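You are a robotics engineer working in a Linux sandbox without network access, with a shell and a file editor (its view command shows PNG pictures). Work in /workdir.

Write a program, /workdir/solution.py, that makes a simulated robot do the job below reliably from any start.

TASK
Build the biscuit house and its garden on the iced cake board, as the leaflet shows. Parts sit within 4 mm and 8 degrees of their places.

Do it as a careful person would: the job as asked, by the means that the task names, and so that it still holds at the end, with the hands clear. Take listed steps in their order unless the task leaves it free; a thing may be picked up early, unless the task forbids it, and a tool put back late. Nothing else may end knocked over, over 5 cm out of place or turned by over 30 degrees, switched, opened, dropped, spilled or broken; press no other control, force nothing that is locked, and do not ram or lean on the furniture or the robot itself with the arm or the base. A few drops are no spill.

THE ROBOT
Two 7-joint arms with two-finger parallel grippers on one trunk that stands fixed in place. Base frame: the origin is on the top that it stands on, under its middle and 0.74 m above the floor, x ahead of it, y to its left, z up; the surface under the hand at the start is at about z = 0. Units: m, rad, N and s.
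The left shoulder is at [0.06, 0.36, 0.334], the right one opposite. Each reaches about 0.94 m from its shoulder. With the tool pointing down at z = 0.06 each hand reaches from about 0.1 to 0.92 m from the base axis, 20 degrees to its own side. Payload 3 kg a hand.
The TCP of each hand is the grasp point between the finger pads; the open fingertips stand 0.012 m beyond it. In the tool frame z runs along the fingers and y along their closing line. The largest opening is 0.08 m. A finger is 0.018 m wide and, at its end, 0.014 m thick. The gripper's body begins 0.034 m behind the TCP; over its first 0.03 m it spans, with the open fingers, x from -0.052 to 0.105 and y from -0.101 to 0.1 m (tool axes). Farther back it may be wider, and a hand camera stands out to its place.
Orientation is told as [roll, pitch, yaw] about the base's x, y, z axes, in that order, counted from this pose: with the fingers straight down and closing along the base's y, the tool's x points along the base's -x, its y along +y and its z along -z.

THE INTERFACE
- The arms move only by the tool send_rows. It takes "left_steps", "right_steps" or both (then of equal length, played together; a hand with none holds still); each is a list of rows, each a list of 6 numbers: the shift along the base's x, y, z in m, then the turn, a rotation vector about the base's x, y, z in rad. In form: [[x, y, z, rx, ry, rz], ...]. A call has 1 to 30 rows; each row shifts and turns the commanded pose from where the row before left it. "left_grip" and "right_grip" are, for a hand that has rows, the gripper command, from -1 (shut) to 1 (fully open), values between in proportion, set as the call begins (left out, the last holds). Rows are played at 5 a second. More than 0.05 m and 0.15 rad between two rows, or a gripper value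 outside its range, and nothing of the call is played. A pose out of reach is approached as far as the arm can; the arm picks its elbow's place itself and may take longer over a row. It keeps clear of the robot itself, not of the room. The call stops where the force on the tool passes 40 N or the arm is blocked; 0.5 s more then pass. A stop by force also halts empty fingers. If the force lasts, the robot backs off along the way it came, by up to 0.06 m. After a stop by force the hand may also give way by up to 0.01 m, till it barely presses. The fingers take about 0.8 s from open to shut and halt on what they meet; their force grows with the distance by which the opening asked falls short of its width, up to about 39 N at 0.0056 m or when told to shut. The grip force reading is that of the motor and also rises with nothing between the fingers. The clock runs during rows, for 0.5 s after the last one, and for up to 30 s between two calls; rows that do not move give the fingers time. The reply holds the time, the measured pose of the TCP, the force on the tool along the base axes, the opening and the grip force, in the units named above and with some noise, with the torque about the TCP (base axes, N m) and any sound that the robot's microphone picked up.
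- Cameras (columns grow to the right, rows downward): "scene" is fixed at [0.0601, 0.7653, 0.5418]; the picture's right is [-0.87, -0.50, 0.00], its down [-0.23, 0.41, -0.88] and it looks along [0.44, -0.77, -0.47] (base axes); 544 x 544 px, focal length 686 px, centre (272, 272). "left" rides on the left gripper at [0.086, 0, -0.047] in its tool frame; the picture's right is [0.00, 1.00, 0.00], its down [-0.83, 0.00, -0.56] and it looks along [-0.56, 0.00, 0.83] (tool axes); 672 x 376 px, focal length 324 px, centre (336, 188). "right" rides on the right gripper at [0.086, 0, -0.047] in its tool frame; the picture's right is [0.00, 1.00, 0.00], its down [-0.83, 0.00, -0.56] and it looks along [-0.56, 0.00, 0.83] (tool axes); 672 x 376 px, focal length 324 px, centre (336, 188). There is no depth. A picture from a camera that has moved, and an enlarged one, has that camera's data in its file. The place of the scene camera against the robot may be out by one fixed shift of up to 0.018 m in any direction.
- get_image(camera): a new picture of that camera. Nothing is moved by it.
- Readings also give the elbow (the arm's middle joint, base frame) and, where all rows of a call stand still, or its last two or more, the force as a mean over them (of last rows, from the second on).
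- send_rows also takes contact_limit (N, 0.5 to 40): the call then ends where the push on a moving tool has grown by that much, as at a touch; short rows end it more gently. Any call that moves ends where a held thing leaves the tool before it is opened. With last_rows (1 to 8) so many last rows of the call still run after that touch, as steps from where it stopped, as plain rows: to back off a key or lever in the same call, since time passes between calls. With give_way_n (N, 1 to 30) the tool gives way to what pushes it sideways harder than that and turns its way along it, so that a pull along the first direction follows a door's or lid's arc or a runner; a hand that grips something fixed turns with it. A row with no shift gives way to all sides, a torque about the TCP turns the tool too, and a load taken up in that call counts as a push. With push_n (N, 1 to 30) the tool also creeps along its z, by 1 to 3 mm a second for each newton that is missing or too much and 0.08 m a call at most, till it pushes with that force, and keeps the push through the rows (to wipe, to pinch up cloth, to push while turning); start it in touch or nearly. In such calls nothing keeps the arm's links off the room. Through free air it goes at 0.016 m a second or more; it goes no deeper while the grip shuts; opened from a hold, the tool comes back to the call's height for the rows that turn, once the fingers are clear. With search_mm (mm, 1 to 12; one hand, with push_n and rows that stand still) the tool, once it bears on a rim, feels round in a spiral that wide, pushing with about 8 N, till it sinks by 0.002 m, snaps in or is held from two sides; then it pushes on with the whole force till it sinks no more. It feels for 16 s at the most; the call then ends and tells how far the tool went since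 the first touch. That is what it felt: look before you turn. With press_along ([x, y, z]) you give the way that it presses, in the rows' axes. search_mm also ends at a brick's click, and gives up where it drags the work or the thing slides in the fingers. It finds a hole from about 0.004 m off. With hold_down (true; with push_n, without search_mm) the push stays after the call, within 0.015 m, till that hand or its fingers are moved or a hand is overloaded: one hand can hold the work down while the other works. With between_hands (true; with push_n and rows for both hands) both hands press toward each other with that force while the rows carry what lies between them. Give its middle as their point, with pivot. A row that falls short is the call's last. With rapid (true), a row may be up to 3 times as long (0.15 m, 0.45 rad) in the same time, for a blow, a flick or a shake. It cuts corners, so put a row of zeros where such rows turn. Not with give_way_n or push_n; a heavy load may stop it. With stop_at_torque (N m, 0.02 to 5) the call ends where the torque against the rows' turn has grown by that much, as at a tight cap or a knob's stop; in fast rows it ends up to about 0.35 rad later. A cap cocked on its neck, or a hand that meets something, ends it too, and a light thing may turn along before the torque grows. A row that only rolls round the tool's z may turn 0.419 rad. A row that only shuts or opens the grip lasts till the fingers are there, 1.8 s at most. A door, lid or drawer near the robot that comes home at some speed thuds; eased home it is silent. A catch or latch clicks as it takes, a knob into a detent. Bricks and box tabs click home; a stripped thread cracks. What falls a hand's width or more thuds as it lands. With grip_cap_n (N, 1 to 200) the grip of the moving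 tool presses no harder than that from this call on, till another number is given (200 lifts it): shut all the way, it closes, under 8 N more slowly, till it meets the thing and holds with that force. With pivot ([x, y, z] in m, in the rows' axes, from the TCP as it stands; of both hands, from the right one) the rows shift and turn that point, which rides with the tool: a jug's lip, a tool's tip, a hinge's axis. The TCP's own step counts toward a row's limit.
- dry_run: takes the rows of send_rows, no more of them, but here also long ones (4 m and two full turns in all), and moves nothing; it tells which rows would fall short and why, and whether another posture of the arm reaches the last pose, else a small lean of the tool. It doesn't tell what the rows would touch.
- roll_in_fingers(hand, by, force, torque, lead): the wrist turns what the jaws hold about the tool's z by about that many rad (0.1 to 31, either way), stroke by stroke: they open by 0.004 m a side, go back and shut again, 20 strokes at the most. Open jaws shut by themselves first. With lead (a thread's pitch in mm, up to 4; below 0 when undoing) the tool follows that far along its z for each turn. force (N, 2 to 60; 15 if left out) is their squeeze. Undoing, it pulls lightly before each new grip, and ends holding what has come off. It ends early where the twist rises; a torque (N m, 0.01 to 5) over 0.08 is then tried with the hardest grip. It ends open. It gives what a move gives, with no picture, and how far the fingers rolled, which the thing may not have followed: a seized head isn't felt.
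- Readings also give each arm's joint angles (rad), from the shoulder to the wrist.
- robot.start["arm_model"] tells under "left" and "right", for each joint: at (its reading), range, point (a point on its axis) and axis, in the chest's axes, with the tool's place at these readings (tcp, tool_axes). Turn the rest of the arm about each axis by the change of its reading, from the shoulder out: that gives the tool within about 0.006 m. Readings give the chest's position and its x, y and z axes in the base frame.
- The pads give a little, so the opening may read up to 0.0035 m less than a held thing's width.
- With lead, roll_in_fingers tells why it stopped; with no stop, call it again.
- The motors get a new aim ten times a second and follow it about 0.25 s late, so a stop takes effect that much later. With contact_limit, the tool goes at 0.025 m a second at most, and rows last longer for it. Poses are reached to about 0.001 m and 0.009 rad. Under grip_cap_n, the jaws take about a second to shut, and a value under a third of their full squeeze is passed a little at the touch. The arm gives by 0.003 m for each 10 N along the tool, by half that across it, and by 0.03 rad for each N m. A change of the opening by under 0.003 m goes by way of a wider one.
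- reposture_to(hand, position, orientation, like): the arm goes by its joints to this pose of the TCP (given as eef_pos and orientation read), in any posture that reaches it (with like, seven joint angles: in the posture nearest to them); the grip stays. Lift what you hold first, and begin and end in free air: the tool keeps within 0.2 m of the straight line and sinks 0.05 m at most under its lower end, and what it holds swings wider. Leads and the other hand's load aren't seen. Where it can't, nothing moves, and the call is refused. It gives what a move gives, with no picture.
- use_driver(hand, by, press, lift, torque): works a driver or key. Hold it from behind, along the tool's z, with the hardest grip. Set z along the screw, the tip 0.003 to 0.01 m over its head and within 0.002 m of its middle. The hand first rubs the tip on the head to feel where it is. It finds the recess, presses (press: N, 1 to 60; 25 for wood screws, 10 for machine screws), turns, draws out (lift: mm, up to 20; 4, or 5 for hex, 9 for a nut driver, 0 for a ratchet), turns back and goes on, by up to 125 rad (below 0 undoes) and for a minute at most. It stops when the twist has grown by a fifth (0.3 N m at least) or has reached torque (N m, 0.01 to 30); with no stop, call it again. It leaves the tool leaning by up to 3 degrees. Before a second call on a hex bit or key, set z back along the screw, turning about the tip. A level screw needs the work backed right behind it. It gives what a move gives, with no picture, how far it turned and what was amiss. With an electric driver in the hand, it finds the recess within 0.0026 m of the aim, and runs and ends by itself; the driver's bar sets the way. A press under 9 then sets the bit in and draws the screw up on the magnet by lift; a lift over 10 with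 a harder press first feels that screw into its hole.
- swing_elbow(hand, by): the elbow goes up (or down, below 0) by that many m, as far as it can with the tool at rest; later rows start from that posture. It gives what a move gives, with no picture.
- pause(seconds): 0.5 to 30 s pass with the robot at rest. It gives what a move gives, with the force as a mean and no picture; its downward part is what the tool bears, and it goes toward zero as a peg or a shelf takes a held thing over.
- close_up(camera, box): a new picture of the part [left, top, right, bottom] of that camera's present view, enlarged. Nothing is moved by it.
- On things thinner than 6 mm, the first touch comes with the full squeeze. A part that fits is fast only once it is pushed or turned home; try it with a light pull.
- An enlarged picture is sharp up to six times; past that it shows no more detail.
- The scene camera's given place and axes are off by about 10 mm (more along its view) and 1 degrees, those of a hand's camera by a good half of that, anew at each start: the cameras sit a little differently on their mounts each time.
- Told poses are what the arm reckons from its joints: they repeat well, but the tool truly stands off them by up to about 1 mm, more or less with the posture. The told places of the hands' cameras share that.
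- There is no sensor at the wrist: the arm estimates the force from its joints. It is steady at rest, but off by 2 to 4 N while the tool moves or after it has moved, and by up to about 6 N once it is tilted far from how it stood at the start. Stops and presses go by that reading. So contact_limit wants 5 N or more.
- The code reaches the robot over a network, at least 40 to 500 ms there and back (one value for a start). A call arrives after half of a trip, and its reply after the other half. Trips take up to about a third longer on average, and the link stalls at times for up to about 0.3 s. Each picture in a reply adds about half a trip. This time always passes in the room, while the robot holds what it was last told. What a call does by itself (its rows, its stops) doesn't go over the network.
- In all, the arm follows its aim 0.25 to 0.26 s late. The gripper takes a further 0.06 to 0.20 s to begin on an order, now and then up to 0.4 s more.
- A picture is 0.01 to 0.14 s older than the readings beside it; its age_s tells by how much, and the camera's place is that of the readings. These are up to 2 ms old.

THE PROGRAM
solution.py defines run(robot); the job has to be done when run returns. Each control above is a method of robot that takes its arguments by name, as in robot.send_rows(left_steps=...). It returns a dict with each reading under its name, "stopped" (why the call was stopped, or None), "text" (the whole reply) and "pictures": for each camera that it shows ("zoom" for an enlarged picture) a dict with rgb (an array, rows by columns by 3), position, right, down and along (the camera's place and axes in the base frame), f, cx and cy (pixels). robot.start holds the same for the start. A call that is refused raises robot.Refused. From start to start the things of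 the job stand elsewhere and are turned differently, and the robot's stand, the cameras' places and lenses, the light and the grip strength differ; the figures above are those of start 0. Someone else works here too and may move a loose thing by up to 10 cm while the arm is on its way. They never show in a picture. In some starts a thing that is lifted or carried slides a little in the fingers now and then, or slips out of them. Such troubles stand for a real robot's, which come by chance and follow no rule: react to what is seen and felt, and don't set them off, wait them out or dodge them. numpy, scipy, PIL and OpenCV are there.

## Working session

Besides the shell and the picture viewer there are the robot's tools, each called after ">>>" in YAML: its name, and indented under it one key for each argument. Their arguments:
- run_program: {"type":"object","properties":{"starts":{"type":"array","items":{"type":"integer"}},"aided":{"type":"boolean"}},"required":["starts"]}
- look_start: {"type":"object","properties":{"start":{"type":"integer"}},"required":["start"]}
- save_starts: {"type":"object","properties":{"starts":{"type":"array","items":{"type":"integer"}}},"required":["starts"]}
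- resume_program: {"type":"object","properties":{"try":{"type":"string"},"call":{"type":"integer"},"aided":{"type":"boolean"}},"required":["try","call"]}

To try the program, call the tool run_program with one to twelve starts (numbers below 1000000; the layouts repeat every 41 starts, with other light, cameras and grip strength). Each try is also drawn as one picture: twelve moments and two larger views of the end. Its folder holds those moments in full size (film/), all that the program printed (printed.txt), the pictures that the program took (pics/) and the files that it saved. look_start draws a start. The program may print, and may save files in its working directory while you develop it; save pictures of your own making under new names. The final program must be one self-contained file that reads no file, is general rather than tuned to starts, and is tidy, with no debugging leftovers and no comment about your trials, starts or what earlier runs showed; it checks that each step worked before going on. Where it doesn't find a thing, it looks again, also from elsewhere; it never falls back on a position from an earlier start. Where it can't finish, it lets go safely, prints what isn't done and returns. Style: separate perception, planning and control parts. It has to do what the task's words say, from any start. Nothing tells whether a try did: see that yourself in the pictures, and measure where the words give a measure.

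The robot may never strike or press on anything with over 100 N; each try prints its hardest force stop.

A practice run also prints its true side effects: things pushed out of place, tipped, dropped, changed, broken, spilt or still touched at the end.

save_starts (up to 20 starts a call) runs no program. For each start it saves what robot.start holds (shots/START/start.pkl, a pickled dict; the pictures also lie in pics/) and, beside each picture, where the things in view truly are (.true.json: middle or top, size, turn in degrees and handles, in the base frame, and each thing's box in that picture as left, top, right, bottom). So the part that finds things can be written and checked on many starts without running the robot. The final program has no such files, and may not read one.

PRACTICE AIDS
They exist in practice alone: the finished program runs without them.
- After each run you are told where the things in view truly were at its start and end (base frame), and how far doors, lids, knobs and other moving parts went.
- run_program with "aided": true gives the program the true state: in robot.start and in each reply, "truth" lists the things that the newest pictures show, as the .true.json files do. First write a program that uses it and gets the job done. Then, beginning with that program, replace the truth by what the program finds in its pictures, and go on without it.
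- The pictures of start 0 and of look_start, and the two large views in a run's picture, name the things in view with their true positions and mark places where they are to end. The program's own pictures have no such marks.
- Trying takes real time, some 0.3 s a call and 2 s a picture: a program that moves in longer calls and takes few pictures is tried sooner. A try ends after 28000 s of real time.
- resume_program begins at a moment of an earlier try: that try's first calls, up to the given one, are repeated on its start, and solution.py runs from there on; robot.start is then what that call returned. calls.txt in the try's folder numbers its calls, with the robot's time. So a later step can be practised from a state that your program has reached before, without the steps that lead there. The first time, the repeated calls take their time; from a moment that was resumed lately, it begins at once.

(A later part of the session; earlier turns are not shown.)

```bash
cd /workdir && wc -l src/* && cat src/00_head.py src/10_kit.py src/20_robot.py
```

```text
  215 src/00_head.py
  187 src/10_kit.py
  139 src/20_robot.py
  536 src/30_see.py
  351 src/40_plan.py
  117 src/50_body.py
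  354 src/60_task.py
 1899 total
"""Builds the biscuit house and its garden on the iced cake board, in the leaflet's order.

The file has five parts: shapes, known sizes (the kit, the room and the robot), perception (where
things are), planning (how to take, carry and set them down) and control (moving and checking).
Poses are 4 x 4 matrices; lengths are in metres unless a name or a comment says mm.
"""
import heapq
import itertools
from collections import Counter
from dataclasses import dataclass, field, replace
from functools import cached_property, lru_cache, partial

import cv2
import numpy as np
from scipy.linalg import block_diag
from scipy.ndimage import gaussian_filter1d, grey_closing, maximum_filter1d, minimum_filter1d
from scipy.optimize import least_squares
from scipy.spatial import cKDTree
from scipy.spatial.transform import Rotation

MM = 0.001
DEGREE = np.pi / 180
HANDS = ("left", "right")
OTHER = {"left": "right", "right": "left"}
X, Y, Z = np.eye(3)
RANDOM = np.random.default_rng(0)


class Setback(Exception):
    """A step did not work; the caller looks again and tries anew. lost is a part that went missing in it."""

    def __init__(self, why, lost=None):
        super().__init__(why)
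        self.lost = lost


# ======================================================================================
# Shapes
# ======================================================================================

GRAIN = 3 * MM  # spacing of the points that stand for a surface


def turn(rotvec):
    return Rotation.from_rotvec(rotvec).as_matrix()


def turn_vector(matrix):
    return Rotation.from_matrix(matrix).as_rotvec()


def pose(place=(0, 0, 0), axes=np.eye(3)):
    result = np.eye(4)
    result[:3, :3], result[:3, 3] = axes, place
    return result


def spot(x, y, z=0, yaw=0):
    """A pose from mm and degrees."""
    return pose(np.array([x, y, z]) * MM, turn(Z * yaw * DEGREE))


def inverse(frame):
    return pose(-frame[:3, :3].T @ frame[:3, 3], frame[:3, :3].T)


def apply(frame, points):
    return points @ frame[:3, :3].T + frame[:3, 3]


def about(point, rotvec):
    """The motion that turns space about a point."""
    axes = turn(rotvec)
    return pose(point - axes @ point, axes)


def shifted(frame, by):
    return pose(by) @ frame


def difference(start, end):
    """The shift and the rotation vector that lead from one pose to another."""
    return np.r_[end[:3, 3] - start[:3, 3], turn_vector(end[:3, :3] @ start[:3, :3].T)]


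def length(vectors):
    return np.sqrt(np.einsum("...i,...i", vectors, vectors))


def unit(vectors):
    return vectors / np.maximum(length(vectors), 1e-12)[..., None]


def angle(first, second):
    return np.arccos(np.clip(unit(first) @ unit(second), -1, 1))


def balls(points, radius):
    """Rows of centre and radius."""
    return np.c_[points, np.broadcast_to(radius, len(points))]


def along_lines(starts, ends, spacing):
    """Evenly spread points on line segments, and the segments' directions at them."""
    counts = np.maximum(1, np.round(length(ends - starts) / spacing)).astype(int)
    line = np.repeat(np.arange(len(counts)), counts)
    share = (np.arange(len(line)) - (np.cumsum(counts) - counts)[line] + 0.5) / counts[line]
    return starts[line] + share[:, None] * (ends - starts)[line], unit(ends - starts)[line]


class Solid:
    """A closed mesh; its faces run anticlockwise as seen from outside."""

    def __init__(self, vertices, faces):
        self.vertices, self.faces = vertices, [np.array(face) for face in faces]
        areas = np.array([np.cross(vertices[f], vertices[np.roll(f, -1)]).sum(0) / 2 for f in self.faces])
        rims = np.array([length(vertices[f] - vertices[np.roll(f, -1)]).sum() for f in self.faces])
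        self.normals, self.broad = unit(areas), length(areas) / rims > 5 * MM
        self.anchors = vertices[[face[0] for face in faces]]
        owner = {(a, b): k for k, face in enumerate(self.faces) for a, b in zip(face, np.roll(face, -1))}
        self.edges = np.array([(a, b, k, owner[b, a]) for (a, b), k in owner.items()])
        self.middle = (vertices.max(0) + vertices.min(0)) / 2
        self.half = np.ptp(vertices, axis=0) / 2

    @cached_property
    def skin(self):
        """Points all over the surface."""
        a, b = self.edges[self.edges[:, 0] < self.edges[:, 1], :2].T
        points = [self.vertices, along_lines(self.vertices[a], self.vertices[b], GRAIN)[0]]
        for face, normal in zip(self.faces, self.normals):
            corners = self.vertices[face]
            first = unit(corners[1] - corners[0])
            axes = np.array([first, np.cross(normal, first)])
            flat = ((corners - corners[0]) @ axes.T / GRAIN).astype(np.float32)
            grid = itertools.product(*(np.arange(low, high).tolist() for low, high in zip(flat.min(0), flat.max(0))))
            inner = [point for point in grid if cv2.pointPolygonTest(flat, point, True) > 0.3]
            points.append(corners[0] + np.reshape(inner, (-1, 2)) @ axes * GRAIN)
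        return np.vstack(points)

    def outline(self, eye):
        """Points on the silhouette as seen from eye, and the direction out of it at each.

        The edges of a broad face that is seen at a glancing angle are left out, since its colour pales.
        """
        facing = ((eye - self.anchors) * self.normals).sum(1) > 0
        plain = facing & ~(self.broad & (self.normals @ unit(eye - self.middle) < 0.25))
        starts, ends = self.vertices[self.edges[plain[self.edges[:, 2]] & ~facing[self.edges[:, 3]], :2].T]
        shortening = length(np.cross(unit(ends - starts), unit(eye - starts)))
        points, tangents = along_lines(starts, ends, 1.5 * MM / (shortening + 0.01))
        outward = unit(np.cross(tangents, eye - points))
        axes = np.linalg.svd((self.middle - eye)[None])[2]

        def seen(places):
            local = (places - eye) @ axes.T
            return np.clip(local[:, 1:] / local[:, :1], -4, 4)

        low, span = seen(self.vertices).min(0), np.ptp(seen(self.vertices), axis=0)
        corners, beside = (np.int32(10.5 + 280 * (seen(p) - low) / span) for p in (self.vertices, points + MM * outward))
        shadow = np.zeros((301, 301), np.uint8)
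        for face in itertools.compress(self.faces, facing):
            cv2.fillPoly(shadow, [corners[face]], 1)
        clear = shadow[tuple(beside.clip(0, 300).T[::-1])] == 0
        return points[clear], outward[clear]


def prism(outline, thickness):
    """An anticlockwise outline in the x-z plane (mm), drawn out along y."""
    n = len(outline)
    vertices = np.vstack([np.insert(np.array(outline, float), 1, side * thickness / 2, 1) for side in (-1, 1)])
    rim = [[k, k + n, (k + 1) % n + n, (k + 1) % n] for k in range(n)]
    return Solid(vertices * MM, [list(range(n)), list(range(2 * n - 1, n - 1, -1))] + rim)


def plate(right_half, thickness=6):
    """A prism that is the same on both sides of x = 0, from its right half read upwards."""
    return prism(right_half + [(-x, z) for x, z in right_half[::-1] if x], thickness)


def lathe(profile, sides):
    """A profile of (radius, height) pairs in mm, turned about z."""
    angles = np.arange(sides) * 2 * np.pi / sides
    vertices = np.array([(r * np.cos(a), r * np.sin(a), z) for r, z in profile for a in angles])
    index = np.arange(len(vertices)).reshape(-1, sides)
    bands = [[low[k - 1], low[k], high[k], high[k - 1]] for low, high in zip(index, index[1:]) for k in range(sides)]
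    return Solid(vertices * MM, [index[0, ::-1], index[-1]] + bands)


class Boxes:
    """Boxes along the axes of one frame, each given by its x, y and z limits in mm."""

    def __init__(self, limits, frame=np.eye(4)):
        self.limits = np.sort(np.array(limits, float), axis=2) * MM
        self.middle, self.half = self.limits.mean(2), np.ptp(self.limits, axis=2) / 2
        self.frame = frame

    def distance(self, points):
        """From each point to the nearest box, negative inside."""
        local = self.frame[:3, :3].T @ (points.reshape(-1, 3) - self.frame[:3, 3]).T
        out = np.array([np.abs(local[k] - self.middle[:, k, None]) - self.half[:, k, None] for k in range(3)])
        gaps = np.sqrt((np.maximum(out, 0) ** 2).sum(0)) + np.minimum(out.max(0), 0)
        return gaps.min(0).reshape(points.shape[:-1])

    def corners(self):
        signs = np.array(list(itertools.product((-1, 1), repeat=3)))
        return apply(self.frame, (self.middle + self.half * signs[:, None]).reshape(-1, 3))

    def skin(self, spacing=GRAIN):
        """Points all over the boxes' faces."""
        points = []
        for middle, half in zip(self.middle, self.half):
            grid = np.stack(np.meshgrid(*(np.linspace(-1, 1, 2 + int(2 * h / spacing)) for h in half)), -1)
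            points.append(middle + half * grid[np.abs(grid).max(-1) == 1])
        return apply(self.frame, np.vstack(points))


# ======================================================================================
# Known sizes: the kit and the leaflet
# ======================================================================================

HALF_TURNS = (spot(0, 0), spot(0, 0, yaw=180))


@dataclass
class Pinch:
    """Where the pads may meet a part (mm), the line they close along, and how poor a choice it is."""
    point: tuple
    cost: float = 0
    closing: tuple = (0, 1, 0)
    width: float = 6
    shallow: tuple = (0,)  # how far the pads' middles may stay short of the point


@dataclass(eq=False)
class Kind:
    """A sort of part. Its origin is the middle of its foot, x runs along it and z up."""
    name: str
    colour: str
    solid: Solid
    sinks: float = 0  # mm that it goes down between its neighbours
    pinches: list = ()
    twins: tuple = HALF_TURNS  # the motions that leave it looking the same
    rests: tuple = ((0, 0), (90, 0))  # turns about x and y, in degrees, in which it comes to rest
    squeeze: float = 15
    trim: Solid = None  # a white piece on it
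    is_plate: bool = True
    is_round: bool = False

    @cached_property
    def coats(self):
        """The piece of each colour."""
        return {self.colour: self.solid, **({"white": self.trim} if self.trim else {})}

    @cached_property
    def skin(self):
        return np.vstack([solid.skin for solid in self.coats.values()])

    @cached_property
    def radius(self):
        return length(self.skin - self.solid.middle).max()

    @cached_property
    def probes(self):
        """A few points spread evenly over the coloured surface."""
        skin = self.solid.skin
        chosen, gap = [], length(skin - self.solid.middle) + 1
        for _ in range(64):
            chosen.append(skin[gap.argmax()])
            gap = np.minimum(gap, length(skin - chosen[-1]))
        return np.array(chosen)

    def middle(self, frame):
        return apply(frame, self.solid.middle)

    def like(self, frame, model):
        """The same pose, described so that its axes come nearest to those of model."""
        if self.is_round:
            swing = frame[:3, :3].T @ model[:3, :3]
            return frame @ pose(axes=turn(Z * np.arctan2(swing[1, 0] - swing[0, 1], swing[0, 0] + swing[1, 1])))
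        return max((frame @ twin for twin in self.twins), key=lambda same: (same[:3, :3] * model[:3, :3]).sum())

    def offset(self, frame, goal):
        """How far the part's middle is from that in the goal pose, and by what angle it is turned."""
        return length(self.middle(frame) - self.middle(goal)), length(difference(self.like(frame, goal), goal)[3:])


WALL = Kind("wall", "biscuit",
            plate([(62, 0), (62, 58), (50, 58), (48, 56), (48, 28.5), (40, 28.5), (40, 56), (38, 58)]), 11,
            [Pinch((0, 0, 46)), Pinch((25, 0, 46), 1)])
GABLE = Kind("gable", "biscuit",
             plate([(34, 0), (36, 2), (36, 29.5), (44, 29.5), (44, 2), (46, 0), (54, 0), (54, 40), (66, 56.2),
                    (61.4, 60), (55.7, 53.3), (0, 100)]), 58,
             [Pinch((0, 0, 81)), Pinch((22, 0, 66), 1)])
ROOF = Kind("roof", "chocolate", plate([(67, 0), (67, 70)]), 12,
            [Pinch((0, 0, 58)), Pinch((61, 0, 45), 1, shallow=(0, 3)), Pinch((61, 0, 35), 1, shallow=(0, 3))],
            twins=HALF_TURNS + tuple(twin @ about(35 * MM * Z, np.pi * Y) for twin in HALF_TURNS))
DOOR = Kind("door", "red", plate([(15, 0), (15, 30), (13.9, 35.7), (10.6, 40.6), (5.7, 43.9), (0, 45)]), 11,
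            [Pinch((0, 0, 24), 0, (1, 0, 0), 30, (0, 3)), Pinch((0, 0, 33))])
SHORT_TREE = Kind("short tree half", "green",
                  plate([(28, 0), (16.2, 24), (23, 24), (11.3, 48), (6, 48), (4, 46), (4, 23.5)]), 11,
                  [Pinch((0, 0, 28)), Pinch((0, 0, 37), 0.1, shallow=(0, 4))])
TALL_TREE = Kind("tall tree half", "green",
                 plate([(4, 24.5), (4, 2), (6, 0), (28, 0), (16.2, 24), (23, 24), (11, 48), (16, 48), (0, 75)]), 48,
                 [Pinch((0, 0, 60), shallow=(0, 3, 5))])
FENCE = Kind("fence", "biscuit", plate([(35, 0), (35, 26.4), (28, 34), (21, 26.4), (14, 34), (7, 26.4), (0, 34)]), 11,
             [Pinch((0, 0, 22), shallow=(0, 3, 5)), Pinch((26, 0, 23), 0.7, shallow=(0, 3, 5))])
CHIMNEY = Kind("chimney", "red", plate([(0, 14.2), (17, 0), (17, 38)], 20), 16,
               [Pinch((0, 0, 38), 0, (1, 0, 0), 38, (0, 5)), Pinch((0, 0, 38), 0, (0, 1, 0), 24, (0, 5))],
               rests=((0, 0), (90, 0), (0, 90), (180, 0)), squeeze=12, trim=plate([(19, 38), (19, 42)], 24),
               is_plate=False)
ORANGE, PURPLE, YELLOW = (
    Kind(colour + " gumdrop", colour, lathe([(9.5, 0), (8.6, 9), (7, 15), (4, 19)], 24), 6,
         [Pinch((0, 0, 9), width=18, shallow=(3, 5, 7))], twins=tuple(spot(0, 0, yaw=yaw) for yaw in range(0, 360, 15)),
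         rests=((0, 0), (96, 0), (122, 0), (180, 0)), squeeze=5, is_plate=False, is_round=True)
    for colour in ("orange", "purple", "yellow"))

HOUSE = spot(35, 60)
PITCH = 40 * DEGREE
EAVE = HOUSE @ spot(0, 0, 100) @ pose(axes=turn(X * (np.pi / 2 - PITCH))) @ spot(0, 3, -72.3)
TREES = ((68, -65), (-5, -115))

# The leaflet's steps: which kind goes where, from the middle of the board's top.
LEAFLET = [
    [(WALL, HOUSE @ spot(0, y)) for y in (-40, 40)],
    [(GABLE, HOUSE @ spot(x, 0, yaw=90)) for x in (44, -44)],
    [(DOOR, HOUSE @ spot(-64, 0, yaw=90))],
    [(ROOF, HOUSE @ twin @ inverse(HOUSE) @ EAVE) for twin in HALF_TURNS],
    [(CHIMNEY, HOUSE @ spot(0, 0, 93.6, 90))],
    [(SHORT_TREE, spot(x, y, yaw=90)) for x, y in TREES],
    [(TALL_TREE, spot(x, y)) for x, y in TREES],
    [(FENCE, spot(-98, y, yaw=90)) for y in (115, 5)],
    [(ORANGE, spot(-85, -130)), (PURPLE, spot(-85, -78)), (YELLOW, spot(-35, -40))],
]
PLACES = [place for step in LEAFLET for place in step]
RAILS = {WALL: [(-32, 32)], DOOR: [(-11, 11)], FENCE: [(-31, 31)], SHORT_TREE: [(-26, -9), (9, 26)]}


def piped_icing():
    """Points on the rails, end stops and rings that are piped on the board."""
    stop = lathe([(5, 0), (4.6, 6), (2, 11)], 10).skin
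    ring = lathe([(16, 2), (15, 4), (13.5, 4.6), (12, 4), (11, 2)], 32).vertices
    bead = [(8.7 + 5 * np.cos(a), 5 + 5 * np.sin(a)) for a in np.arange(12) * np.pi / 6]
    points = []
    for kind, frame in PLACES:
        if kind.is_round:
            points.append(apply(frame, ring))
        for side in (-1, 1) if kind in RAILS else ():
            points.append(apply(frame, stop + side * (kind.solid.half[0] + 6 * MM) * X))
            rail = [(x, side * y, z) for low, high in RAILS[kind]
                    for x in np.linspace(low, high, (high - low) // 3 + 1) for y, z in bead]
            points.append(apply(frame, np.array(rail) * MM))
    return np.vstack(points)


class Marks:
    """The brown strips on the board that show where the biscuits stand."""
    middle = np.zeros(3)

    def __init__(self):
        corners = np.array([(-1, -1, 0), (1, -1, 0), (1, 1, 0), (-1, 1, 0)])
        feet = [(frame, np.abs(kind.solid.vertices[kind.solid.vertices[:, 2] == 0]).max(0))
                for kind, frame in PLACES if kind.is_plate and kind is not ROOF]
        self.strips = np.array([apply(frame, corners * half) for frame, half in feet])
        points, tangents = along_lines(self.strips.reshape(-1, 3), np.roll(self.strips, -1, 1).reshape(-1, 3), 2 * MM)
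        beside = points + 2 * MM * np.cross(tangents, Z)
        crossed = np.any([(np.abs(apply(inverse(frame), beside)) < half + MM).all(1) for frame, half in feet], 0)
        plain = ~crossed & (cKDTree(ICING).query(points)[0] > 5 * MM)
        self.points, self.tangents = points[plain], tangents[plain]
        self.vertices = self.strips.reshape(-1, 3)

    def outline(self, eye):
        return self.points, unit(np.cross(self.tangents, eye - self.points))


ICING = piped_icing()
MARKS = Marks()
BOARD = Kind("board", "mark", MARKS)
BOARD_HEIGHT = 22.6 * MM

# The slots of the tray that carries the board, each made for one kind, and points on their rails.
SLOTS = [(kind, spot(x, y, -12.6, 90)) for kind, xs, ys in (
    (WALL, (-115, -69), (290,)), (ROOF, (-23, 23), (290,)), (GABLE, (69, 115), (290,)), (DOOR, (-50,), (-235,)),
    (FENCE, (5,), (-235, -340)), (SHORT_TREE, (60,), (-235, -340)), (TALL_TREE, (115,), (-235, -340)))
    for x in xs for y in ys]
SLOT_RAILS = np.vstack([Boxes([(np.array([-1, 1]) * (kind.solid.half[0] / MM - 7), (side * 4, side * 8), (0, 10))
                               for side in (-1, 1)], frame).skin() for kind, frame in SLOTS])

# The board, the tray and the table under it, and the zones round them to keep out of (mm, as in LEAFLET).
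SUPPORTS = [((-120, 120), (-160, 160), (-30, 0)),
            ((-145, 140), (-400, 410), (-30, -12.6)),
            ((-1000, 1000), (-1500, 1500), (-500, -22.6))]
FURNITURE = [((-1000, 1000), (-900, -655), (-30, 1500)),  # wall
             ((330, 900), (-700, -25), (-30, 305)),  # cabinet
             ((370, 900), (-700, -25), (300, 600)),  # what stands on it
             ((12, 335), (-700, -435), (330, 510)),  # shelf and what lies on it
             ((45, 80), (-700, -470), (220, 340)),  # its brackets
             ((265, 305), (-700, -470), (220, 340)),
             ((135, 310), (415, 600), (-30, 45))]  # towel
LEAFLET_STAND = spot(168, 190, -22) @ pose(axes=turn(Y * 27 * DEGREE))
LEAFLET_ZONE = [((0, 60), (-218, 218), (0, 305))]
WORK_AREA = [((-330, 330), (-640, 520), (-25, 150))]


# ======================================================================================
# Known sizes: the robot
# ======================================================================================

TOOL_DOWN = np.diag([-1.0, 1.0, -1.0])
CAMERA = pose((0.086, 0, -0.047), turn(-34.2 * DEGREE * Y) @ turn(np.pi / 2 * Z))
PAD = 3 * MM * Z  # the middle of the pads, from the TCP
WIDEST = 0.08
EASY_POSTURE = np.array([0.3, 0, 0, 2.2, 0, 1.1, -0.4])
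TRUNK = Boxes([((-250, 70), (-68, 68), (-100, 105)), ((-250, 0), (-45, 45), (0, 600)), ((-250, 0), (-80, 80), (600, 1500))])
PARKED = np.array([0.1, -1.05, 0, 2.72, 0, 1.45, 0.1])

# The hand behind its fingers, with a little to spare: body, flange, wrist, plug, camera, camera stalk.
PALM = [((-21, 21), (-105, 105), (-110, -32)), ((-35, 35), (-35, 35), (-110, -87)),
        ((-48, 48), (-92, 92), (-155, -105)), ((-55, -20), (-18, 18), (-83, -42)),
        ((73, 114), (-18, 18), (-87, -47)), ((20, 55), (-9, 9), (-102, -77)), ((55, 85), (-9, 9), (-93, -67))]
PALM_SKIN = Boxes(PALM[:3]).skin(25 * MM)
PALM_BALLS = np.array([(0, y, z, 28) for y in (-84, -56, -28, 0, 28, 56, 84) for z in (-54, -88)]
                      + [(0, y, -130, 48) for y in (-45, 0, 45)]
                      + [(-38, 0, -62, 26), (93, 0, -67, 24), (60, 0, -83, 16), (35, 0, -92, 16)]) * MM


def pointing(yaw, pitch):
    """The tool's axes, from degrees."""
    return turn(Z * yaw * DEGREE) @ turn(Y * pitch * DEGREE) @ TOOL_DOWN


def fingers(opening):
    """The limits of the boxes that make up both fingers; the first four are the pads."""
    steps = [(9, (0, 14.5), (-6, 10)), (7, (0, 14.5), (10, 12)), (9.3, (6, 17.5), (-10, -6)),
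             (9.8, (6, 21), (-15, -10)), (10.5, (6, 26.5), (-35, -15))]
    return [((-x, x), side * (np.array(ys) + opening / 2 / MM), zs) for x, ys, zs in steps for side in (-1, 1)]


def finger_balls(opening):
    return np.array([(0, side * (opening / 2 / MM + y), z, 15) for side in (-1, 1) for y, z in ((7, 2), (16, -20))]) * MM


class Arm:
    """The kinematics and the rough bulk of one arm. Postures are rows of seven joint angles."""

    def __init__(self, start, hand):
        model = start["arm_model"][hand]
        chest = pose(start["chest position"], turn(turn_vector(np.transpose(start["chest axes"]))))
        self.hand, self.zero, self.range = hand, np.array(model["at"]), np.array(model["range"]).T
        self.points = apply(chest, np.array(model["point"]))
        self.axes = unit(np.array(model["axis"])) @ chest[:3, :3].T
        self.tool_at_zero = chest @ pose(model["tcp"], turn(turn_vector(np.transpose(model["tool_axes"]))))
        self.cross = np.array([np.cross(np.eye(3), axis) for axis in self.axes])
        self.links, self.bulk = self._bulk()
        self.offsets = np.zeros(7)  # by how much the joints truly stand off their readings

    def _bulk(self):
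        """Balls that fill the links, and for each the last joint that moves it."""
        shoulder, _, upper, elbow, wrist = self.points[:5]
        forearm = self.axes[4] * np.sign(self.axes[4] @ (wrist - elbow))
        bulge = self.axes[5] * (-1 if self.hand == "left" else 1)
        rows = [(0, shoulder - drop * Z, r)
                for drop, r in ((0.31, 0.092), (0.26, 0.08), (0.21, 0.07), (0.17, 0.066), (0.13, 0.068), (0.09, 0.075))]
        rows += [(1, shoulder + side * 0.065 * self.axes[1], 0.072) for side in (-1, 0, 1)]
        rows += [(1, shoulder + share * (upper - shoulder), 0.07) for share in (0.3, 0.5, 0.7, 0.9)]
        rows += [(2, elbow + side * 0.055 * self.axes[3], 0.066) for side in (-1, 1)]
        rows += [(4, wrist - back * forearm + out * bulge, r) for back, out, r in (
            (0.31, 0, 0.066), (0.24, 0, 0.064), (0.18, 0.04, 0.055), (0.12, 0.07, 0.05), (0.06, 0.08, 0.05),
            (0, 0.07, 0.062), (0, 0, 0.058))]
        rows += [(5, apply(self.tool_at_zero, -back * Z), 0.056) for back in (0.245, 0.19)]
        return np.array([row[0] for row in rows]), np.array([(*row[1], row[2]) for row in rows])

    def motions(self, postures):
        """For each posture and joint, how the link behind that joint has moved from the model's posture."""
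        change = (np.atleast_2d(postures) - self.zero)[..., None, None]
        result = np.zeros(change.shape[:2] + (4, 4))
        result[..., :3, :3] = np.eye(3) + np.sin(change) * self.cross + (1 - np.cos(change)) * (self.cross @ self.cross)
        result[..., :3, 3] = self.points - (result[..., :3, :3] @ self.points[..., None])[..., 0]
        result[..., 3, 3] = 1
        for joint in range(1, 7):
            result[:, joint] = result[:, joint - 1] @ result[:, joint]
        return result

    def tool(self, posture):
        return self.motions(posture)[0, 6] @ self.tool_at_zero

    def error(self, posture):
        """The motion from where the arm reckons its tool to where it truly is."""
        return self.tool(posture + self.offsets) @ inverse(self.tool(posture))

    def joints(self, moved):
        """The joints' axes, and a point on each, after the motions."""
        turned = moved[..., :3, :3]
        return (turned @ self.axes[..., None])[..., 0], (turned @ self.points[..., None])[..., 0] + moved[..., :3, 3]

    def balls(self, postures, on_tool):
        """The balls of the links, and then those that ride on the tool, in each posture."""
        bulk = np.vstack([self.bulk, balls(apply(self.tool_at_zero, on_tool[:, :3]), on_tool[:, 3])])
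        moved = self.motions(postures)[:, np.r_[self.links, np.full(len(on_tool), 6)]]
        result = (moved @ balls(bulk[:, :3], 1)[..., None])[..., 0]
        result[..., 3] = bulk[:, 3]
        return result

    def approach(self, postures, target, rounds=8, ease=0.0, margin=0.06):
        """Bend each posture as little as can be till its tool is at target; also tells which got there."""
        for count in range(rounds + 1):
            moved = self.motions(postures)
            tools = moved[:, 6] @ self.tool_at_zero
            miss = np.c_[target[:3, 3] - tools[:, :3, 3],
                         0.3 * turn_vector(target[:3, :3] @ tools[:, :3, :3].transpose(0, 2, 1))]
            if count == rounds:
                return postures, length(miss) < MM
            axes, points = self.joints(moved)
            rates = np.concatenate([np.cross(axes, tools[:, None, :3, 3] - points), 0.3 * axes], 2)
            pull = -ease * self._strain(postures)[1] * (count < rounds - 4)
            miss -= (pull[:, None] @ rates)[:, 0]
            damped = rates.transpose(0, 2, 1) @ rates + 1e-4 * np.eye(6)
            step = pull + (rates @ np.linalg.solve(damped, miss[..., None]))[..., 0]
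            step /= np.maximum(1, np.abs(step).max(1, keepdims=True) / (0.5 if ease else 0.15))
            postures = np.clip(postures + step, self.range[0] + margin, self.range[1] - margin)

    def _strain(self, postures):
        """How awkward each posture is, and the gradient of that."""
        weights = np.array([0.1, 0.1, 0.3, 0.1, 0.2, 0.1, 0.03])
        over = postures - np.clip(postures, self.range[0] + 0.35, self.range[1] - 0.35)
        off = postures - EASY_POSTURE
        return (weights * off ** 2 + 4 * over ** 2).sum(-1), 2 * weights * off + 8 * over

    def strain(self, postures):
        return self._strain(postures)[0]

    def postures(self, target):
        """Postures that put the tool at target, the easiest first."""
        seeds = EASY_POSTURE + RANDOM.normal(size=(24, 7)) * [0.8, 0.5, 0.8, 0.3, 0.9, 0.6, 1.6]
        found, good = self.approach(np.clip(seeds, *self.range), target, 26, ease=0.2, margin=0.14)
        return found[good][np.argsort(self.strain(found[good]))]

    def variants(self, posture, target):
        """Postures round a given one that keep the tool at target."""
        found, good = self.approach(posture + RANDOM.normal(size=(20, 7)) * 0.4, target, 14, margin=0.11)
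        return found[good]
```

```bash
cd /workdir && cat src/40_plan.py
```

```text
# ======================================================================================
# Planning
# ======================================================================================
# An option is a generator: it yields its costs, the quickly reckoned ones first, and returns its
# result, or None once it turns out not to work. Only the cheapest option is ever worked on.

HEADWAY = 0.25  # taken off an option's cost for each hard test that it passes, which shortens the search
GAPE = 16 * MM  # by how much the fingers are wider than a part as they come
EASE = 7 * MM  # and as they leave
AS_IT_IS = (np.eye(4),)
SPANS = (0.75, 1, 1.3, 1.7, 2.2)  # how far a camera may be from a thing, as a share of the distance wished for


def cheapest(options):
    """The option that is the cheapest of several."""
    heap, spent = [(0, number, option) for number, option in enumerate(options)], 0
    while heap:
        cost, number, option = heapq.heappop(heap)
        if cost > spent:
            yield cost - spent
            spent = cost
        try:
            heapq.heappush(heap, (cost + next(option), number, option))
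        except StopIteration as end:
            if end.value is not None:
                yield cost - spent
                return end.value


def choose(options):
    """The result of the cheapest option that works, or None."""
    best = cheapest(options)
    while True:
        try:
            next(best)
        except StopIteration as end:
            return end.value


def anyhow(goal):
    return True


@dataclass
class Grip:
    tool: np.ndarray  # in the part's frame
    width: float
    cost: float = 0


@dataclass
class Stance:
    """A tool pose at a part, the straight ways to and from it, and the arm's postures before, at and after it."""
    tool: np.ndarray
    opening: float
    way_in: np.ndarray
    way_out: np.ndarray
    postures: np.ndarray
    goal: np.ndarray = None  # where a part that is let go there comes to rest


@dataclass
class Transfer:
    hand: str
    part: Part
    grip: Grip
    taking: Stance
    place: Part = None  # without one, the part is to be put aside
    suits: callable = anyhow  # in a pose for which this holds


@lru_cache(maxsize=None)
def grips(kind):
    """Every way to hold a kind of part, leaving out those that differ only by its symmetry."""
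    result = []
    for pinch in kind.pinches:
        closing, point = np.array(pinch.closing, float), np.array(pinch.point) * MM
        for lean, side, short in itertools.product(range(0, 360, 15), (1, -1) if point[0] else (1,), pinch.shallow):
            along = turn(closing * lean * DEGREE) @ (Y if closing[2] else -Z)
            axes = np.column_stack([np.cross(side * closing, along), side * closing, along])
            tool = pose(point - short * MM * along - axes @ PAD, axes)
            if Boxes(PALM + fingers(pinch.width * MM)[4:], tool).distance(kind.skin).min() > 0:
                result.append(Grip(tool, pinch.width * MM, pinch.cost + 0.06 * short))
    return result


def snatches(part):
    """Ways to hold a round part as if it were a ball, with the fingers closing on the level."""
    for yaw, pitch, short in itertools.product(range(0, 360, 10), range(-30, 46, 15), (3, 6)):
        axes = pointing(yaw, pitch)
        tool = pose(part.middle + short * MM * Z - axes @ PAD, axes)
        yield Grip(inverse(part.pose) @ tool, part.kind.pinches[0].width * MM, 2 + 0.06 * short)


class Space:
    """The free space of one arm, between the room, the parts and the balls of the other arm."""

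    def __init__(self, world, arm, other_arm, without=None):
        """other_arm holds its balls as it stands, and then in the postures that it is about to take."""
        self.world, self.arm, self.in_sight = world, arm, other_arm[0]
        column = np.sum(arm.links == 0)
        self.other_arm = np.vstack([other_arm[0, :column], *(other_arm[:, column:] + (0, 0, 0, 0.02))])
        self.cloud = world.cloud(without)
        self.tree = cKDTree(self.cloud)

    def hand_room(self, tool, opening):
        """The least gap round the hand, by its exact shape."""
        hand = Boxes(PALM + fingers(opening), tool)
        x, y, z = tool[:3, :3].T @ self.cloud.T - (tool[:3, 3] @ tool[:3, :3])[:, None]
        by_fingers = (np.abs(x) < 0.02) & (np.abs(y) < opening / 2 + 0.036) & (z < 0.02)
        by_palm = (np.abs(x - 0.03) < 0.095) & (np.abs(y) < 0.115) & (z < -0.022)
        skin = np.vstack([apply(tool, PALM_SKIN), hand.corners()])
        return min(hand.distance(self.cloud[by_fingers | by_palm]).min(initial=0.01),
                   self.world.supports.distance(skin).min(), self.world.room(skin).min() - 4 * MM)

    def gaps(self, postures, on_tool, at_work=False):
        """The moving balls' places in each posture and the gap round each. At work, hand_room tells the rest."""
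        bulk = self.arm.balls(postures, on_tool)
        base, bulk = np.split(bulk, [np.sum(self.arm.links < 2)], axis=1)
        centres, tool = bulk[..., :3], slice(-len(on_tool), None)

        def to_balls(points, others):
            return (length(points[:, :, None] - others[:, None, :, :3]) - others[:, None, :, 3]).min(2)

        gaps = self.world.supports.distance(centres)
        low = centres[..., 2] - bulk[..., 3] < self.tree.maxes[2] + 0.04
        gaps[low] = np.minimum(gaps[low], self.tree.query(centres[low], eps=0.03, distance_upper_bound=0.11)[0])
        if at_work:
            gaps[:, tool] = 1
        gaps = np.min([gaps, self.world.room(centres), TRUNK.distance(centres),
                       to_balls(centres, self.other_arm[None])], 0)
        gaps[:, tool] = np.minimum(gaps[:, tool], to_balls(centres[:, tool], base))
        return centres, gaps - bulk[..., 3]

    def stance(self, tool, widths, way_in, way_out):
        """Option: to come to a tool pose and to leave it, with the fingers open by widths on the two ways."""
        tilt = angle(tool[:3, 2], -Z)
        if tilt > 95 * DEGREE:
            return None
        yield tilt ** 2
        room = self.hand_room(tool, max(widths))
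        for share, (width, way) in itertools.product((0, 0.15, 0.4, 0.7, 1), zip(widths, (way_in, way_out))):
            if room < 0.6 * MM:
                return None
            room = min(room, self.hand_room(shifted(tool, share * way), width))
        yield max(0, 1 - room / (5 * MM)) ** 2 - HEADWAY
        postures = self.arm.postures(tool)[:8]
        for hope in (-0.06, -0.025, -0.008, np.inf):  # how near to a free posture it must come for the search to go on
            if not len(postures):
                break
            (entries, enters), (exits, leaves) = (self.arm.approach(postures, shifted(tool, way)) for way in (way_in, way_out))
            passed = np.vstack([entries, postures, exits])
            room = self.gaps(passed, PALM_BALLS, at_work=True)[1].min(1).reshape(3, -1).min(0)
            room = np.where(enters & leaves, room, np.minimum(room, 0) - 0.02)
            costs = self.arm.strain(passed).reshape(3, -1).max(0) + np.maximum(0, 1 - room / 0.03) ** 2
            costs[room < 5 * MM] = np.inf
            if costs.min() < np.inf:
                yield costs.min() - HEADWAY
                return Stance(tool, max(widths), way_in, way_out, passed[costs.argmin()::len(postures)])
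            if room.max() < hope:
                break
            yield 0.5
            postures = self.arm.variants(postures[room.argmax()], tool)

    def taking(self, part, grip, twins=None):
        """Option: to take a part from where it is, with a grip or one that is the same by its symmetry."""
        lift = (part.pose[:3, 2] if part.stands else Z) * (max(part.kind.sinks, 25) + 35) * MM

        def option(twin, gape, cost):
            yield cost
            tool = part.pose @ twin @ grip.tool
            widths = min(grip.width + gape, WIDEST), grip.width
            return (yield from self.stance(tool, widths, -0.065 * tool[:3, 2], lift))

        return cheapest(option(twin, *gape) for twin in twins or part.kind.twins for gape in ((GAPE, 0), (EASE, 0.6)))

    def setting(self, kind, grip, goal, twins=None):
        """Option: to set a held part down in a goal pose or in one that looks the same, or to let it go just above."""
        def option(twin, short):
            yield short
            tool = shifted(goal @ twin @ grip.tool, short * MM * Z)
            widths = grip.width, min(grip.width + EASE, WIDEST)
            stance = yield from self.stance(tool, widths, (kind.sinks + 45) * MM * Z, -0.07 * tool[:3, 2])
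            return stance and replace(stance, goal=goal @ twin)

        return cheapest(option(twin, short) for twin in twins or kind.twins for short in (0, 2, 4))

    def transfer(self, part, grip, place):
        """Option: to take a part and set it down in its place with one grip."""
        tilt = max(min(angle((frame @ twin @ grip.tool)[:3, 2], -Z) for twin in part.kind.twins)
                   for frame in (part.pose, place.pose))
        if tilt > 95 * DEGREE:
            return None
        yield grip.cost + 0.5 * tilt ** 2
        if (yield from self.setting(part.kind, grip, place.pose)):
            taking = yield from self.taking(part, grip)
            return taking and Transfer(self.arm.hand, part, grip, taking, place)

    @cached_property
    def free_spots(self):
        """A few level spots with nothing near, spread over the work area."""
        grid = apply(self.world.board, np.insert(np.mgrid[-0.24:0.14:0.01, -0.4:0.4:0.01].reshape(2, -1).T, 2, 0, 1))
        grid[:, 2] = self.world.floor(grid)
        level = np.all([self.world.floor(grid + 0.022 * way) == grid[:, 2] for way in (X + Y, X - Y, Y - X, -X - Y)], 0)
        grid = grid[level & (self.tree.query(grid)[0] > 0.04)]
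        spots = []
        for point in sorted(grid, key=lambda point: length(point - self.world.board[:3, 3])):
            if all(length(point - other) > 0.09 for other in spots):
                spots.append(point)
        return spots[:8]

    def laying(self, kind, grip, suits):
        """Option: to put a held part on a free spot in a pose that suits, as nearly upright as can be."""
        def on_spot(point, yaw, pitch):
            axes = pointing(yaw, pitch) @ grip.tool[:3, :3].T
            goal = pose(point - axes @ kind.solid.middle * (1, 1, 0) - (kind.skin @ axes[2]).min() * Z, axes)
            stance = yield from self.setting(kind, grip, goal, AS_IT_IS)
            return stance if stance and suits(goal) else None

        def leaning(pitch):
            yield 6 * angle(pointing(0, pitch) @ grip.tool[2, :3], Z)
            return (yield from cheapest(on_spot(point, yaw, pitch) for point in self.free_spots for yaw in range(0, 360, 45)))

        return cheapest(map(leaning, range(-60, 61, 15)))

    def aside(self, kind, grip, suits):
        """Option: to put a held part aside in a pose that suits; a plate goes into an empty slot."""
        def in_slot(slot):
            yield slot.kind is not kind
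            points = apply(slot.pose, kind.probes[kind.probes[:, 2] > 20 * MM])
            if self.tree.query(points)[0].min() > 8 * MM:
                stance = yield from self.setting(kind, grip, slot.pose)
                return stance if stance and suits(slot.pose) else None

        return cheapest(map(in_slot, self.world.slots)) if kind.is_plate else self.laying(kind, grip, suits)

    def regrip(self, part, grip, suits, twins=None):
        """Option: to take a part and put it aside in a pose that suits."""
        yield grip.cost + 2 * angle(grip.tool[:3, 2], -Z)
        taking = yield from self.taking(part, grip, twins)
        if taking and (yield from self.aside(part.kind, grip, suits)):
            return Transfer(self.arm.hand, part, grip, taking, suits=suits)

    def viewpoint(self, posture, points, wish, distance):
        """Option: a posture from which the camera sees points; wish gives the cost of each direction of view."""
        blockers = np.vstack([self.in_sight, balls(self.cloud, 0.7 * GRAIN)])
        blockers = blockers[cKDTree(points).query(blockers[:, :3], distance_upper_bound=0.02)[0] > 0.012]
        on_tool = np.vstack([PALM_BALLS, finger_balls(WIDEST), finger_balls(0.02)])

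        def option(bearing, dip, span):
            axes = pointing(bearing, dip - angle(CAMERA[:3, 2], -X) / DEGREE)
            direction = axes @ CAMERA[:3, 2]
            yield wish(direction) + abs(np.log(span))
            eye = points.mean(0) - span * distance * direction
            tool = pose(eye - axes @ CAMERA[:3, 3], axes)
            yield 3 * hidden(eye, points, blockers).mean()
            found = self.arm.postures(tool)[:8]
            found = found[self.gaps(found, on_tool)[1].min(1) > 0.025] if len(found) else found
            if len(found):
                costs = 0.5 * self.arm.strain(found) + 0.03 * np.abs(found - posture).max(1)
                yield costs.min() - HEADWAY
                return (self.arm.hand, found[costs.argmin()]) if self.route(posture, found[costs.argmin()], on_tool, 2) else None

        return cheapest(itertools.starmap(option, itertools.product(range(0, 360, 15), range(10, 86, 15), SPANS)))

    def route(self, start, end, on_tool, effort=4, refused=()):
        """Postures that lead from start to end with the joints turning evenly between them, or None.

        With more effort it tries more detours and narrower gaps. It does not set out toward a refused posture.
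        """
        places, gaps = self.gaps(np.array([start, end]), on_tool)

        def free(postures, margin):
            centres, room = self.gaps(postures, on_tool)
            near_ends = gaps - 2 * MM + 0.3 * np.maximum(0, length(centres[:, None] - places) - 0.05)
            return (room > np.minimum(margin, near_ends.min(1))).all(1)

        def passable(first, second, margin):
            way = np.linspace(first, second, 2 + int(np.abs(second - first) @ (30, 30, 20, 25, 12, 14, 6)))
            return free(way[len(way) // 8::len(way) // 4 + 1], margin).all() and free(way, margin).all()

        stops = [start, end, PARKED]
        for posture, by in itertools.product((start, end), (0.07 * Z, 0.16 * Z, -0.1 * X, 0.1 * X, 0.12 * Y, -0.12 * Y)):
            stops.append(self.arm.approach(posture[None], shifted(self.arm.tool(posture), by), margin=0.15)[0][0])
        stops = np.array(stops)
        for margin, extra in ((0.03, 0), (0.022, 30), (0.014, 40), (0.008, 40))[:effort]:
            first, second = RANDOM.choice(stops, (2, 8 * extra + 1))
            between = first + RANDOM.random((len(first), 1)) * (second - first + 0.5 * RANDOM.normal(size=first.shape))
            between = np.clip(between, self.arm.range[0] + 0.15, self.arm.range[1] - 0.15)
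            stops = np.vstack([stops, between[free(between, margin)][:extra]])
            heap, unreached = [(0, 0, [0])], set(np.flatnonzero(free(stops, margin)))
            while heap:
                _, cost, path = heapq.heappop(heap)
                if path[-1] not in unreached or len(path) > 1 and not passable(*stops[path[-2:]], margin):
                    continue
                if path[-1] == 1:
                    return list(stops[path[1:]])
                unreached.remove(path[-1])
                for node in unreached:
                    if len(path) > 1 or all(length(stops[node] - posture) > 0.1 for posture in refused):
                        further = cost + 0.3 + length(stops[node] - stops[path[-1]])
                        heapq.heappush(heap, (further + 1.5 * length(end - stops[node]), further, path + [node]))
        return None


def plan_transfer(spaces, place):
    """Choose a part, a hand and a grip that fill a place, or else that put the part where it is better taken from.

    spaces holds, for each part that may be used, the free spaces of both arms without it.
    """
    def direct(parts):
        return choose(space.transfer(stand_in, grip, place) for part, stand_in in parts
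                      for space in spaces[part] for grip in grips(place.kind))

    def is_better(part, verdicts, goal):
        tilt, key = angle(goal[:3, 2], Z), tuple(np.round(goal[:2, 3], 2))
        if not part.kind.is_plate and angle(part.pose[:3, 2], Z) > 50 * DEGREE:
            return tilt < angle(part.pose[:3, 2], Z) - 50 * DEGREE
        if tilt < 20 * DEGREE and key not in verdicts:
            verdicts[key] = direct([(part, Part(part.kind, goal))])
        return tilt < 20 * DEGREE and verdicts[key]

    suits = {part: partial(is_better, part, {}) for part in spaces}
    return direct(zip(spaces, spaces)) or choose(space.regrip(part, grip, suits[part]) for part in spaces
                                                 for space in spaces[part] for grip in grips(place.kind))


def plan_removal(spaces, part):
    """Choose a hand and a grip that take a part well away from where it is."""
    def is_away(goal):
        return length(part.kind.middle(goal) - part.middle) > 0.08

    ways = [(grip, None) for grip in grips(part.kind)]
    if part.kind.is_round:
        ways += [(grip, AS_IT_IS) for grip in snatches(part)]
    return choose(space.regrip(part, grip, is_away, twins) for space in spaces for grip, twins in ways)


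def crowding(part, place, other):
    """How likely it is that moving one part helps the hand to bring another, or the same one, to its place."""
    if other is part:
        return -1 if part.stands else 1
    return other.skin[:, 2].max() - min(length(other.middle - one.middle) for one in [part] + [place] * (not other.stands))


def lies_over(upper, lower):
    """Whether one part or place is in the way of another that goes straight up or down."""
    near = cKDTree(lower.skin[:, :2]).query(upper.skin[:, :2], distance_upper_bound=3 * MM)[0] < np.inf
    return (upper.skin[near, 2] > lower.skin[:, 2].min()).any()
```

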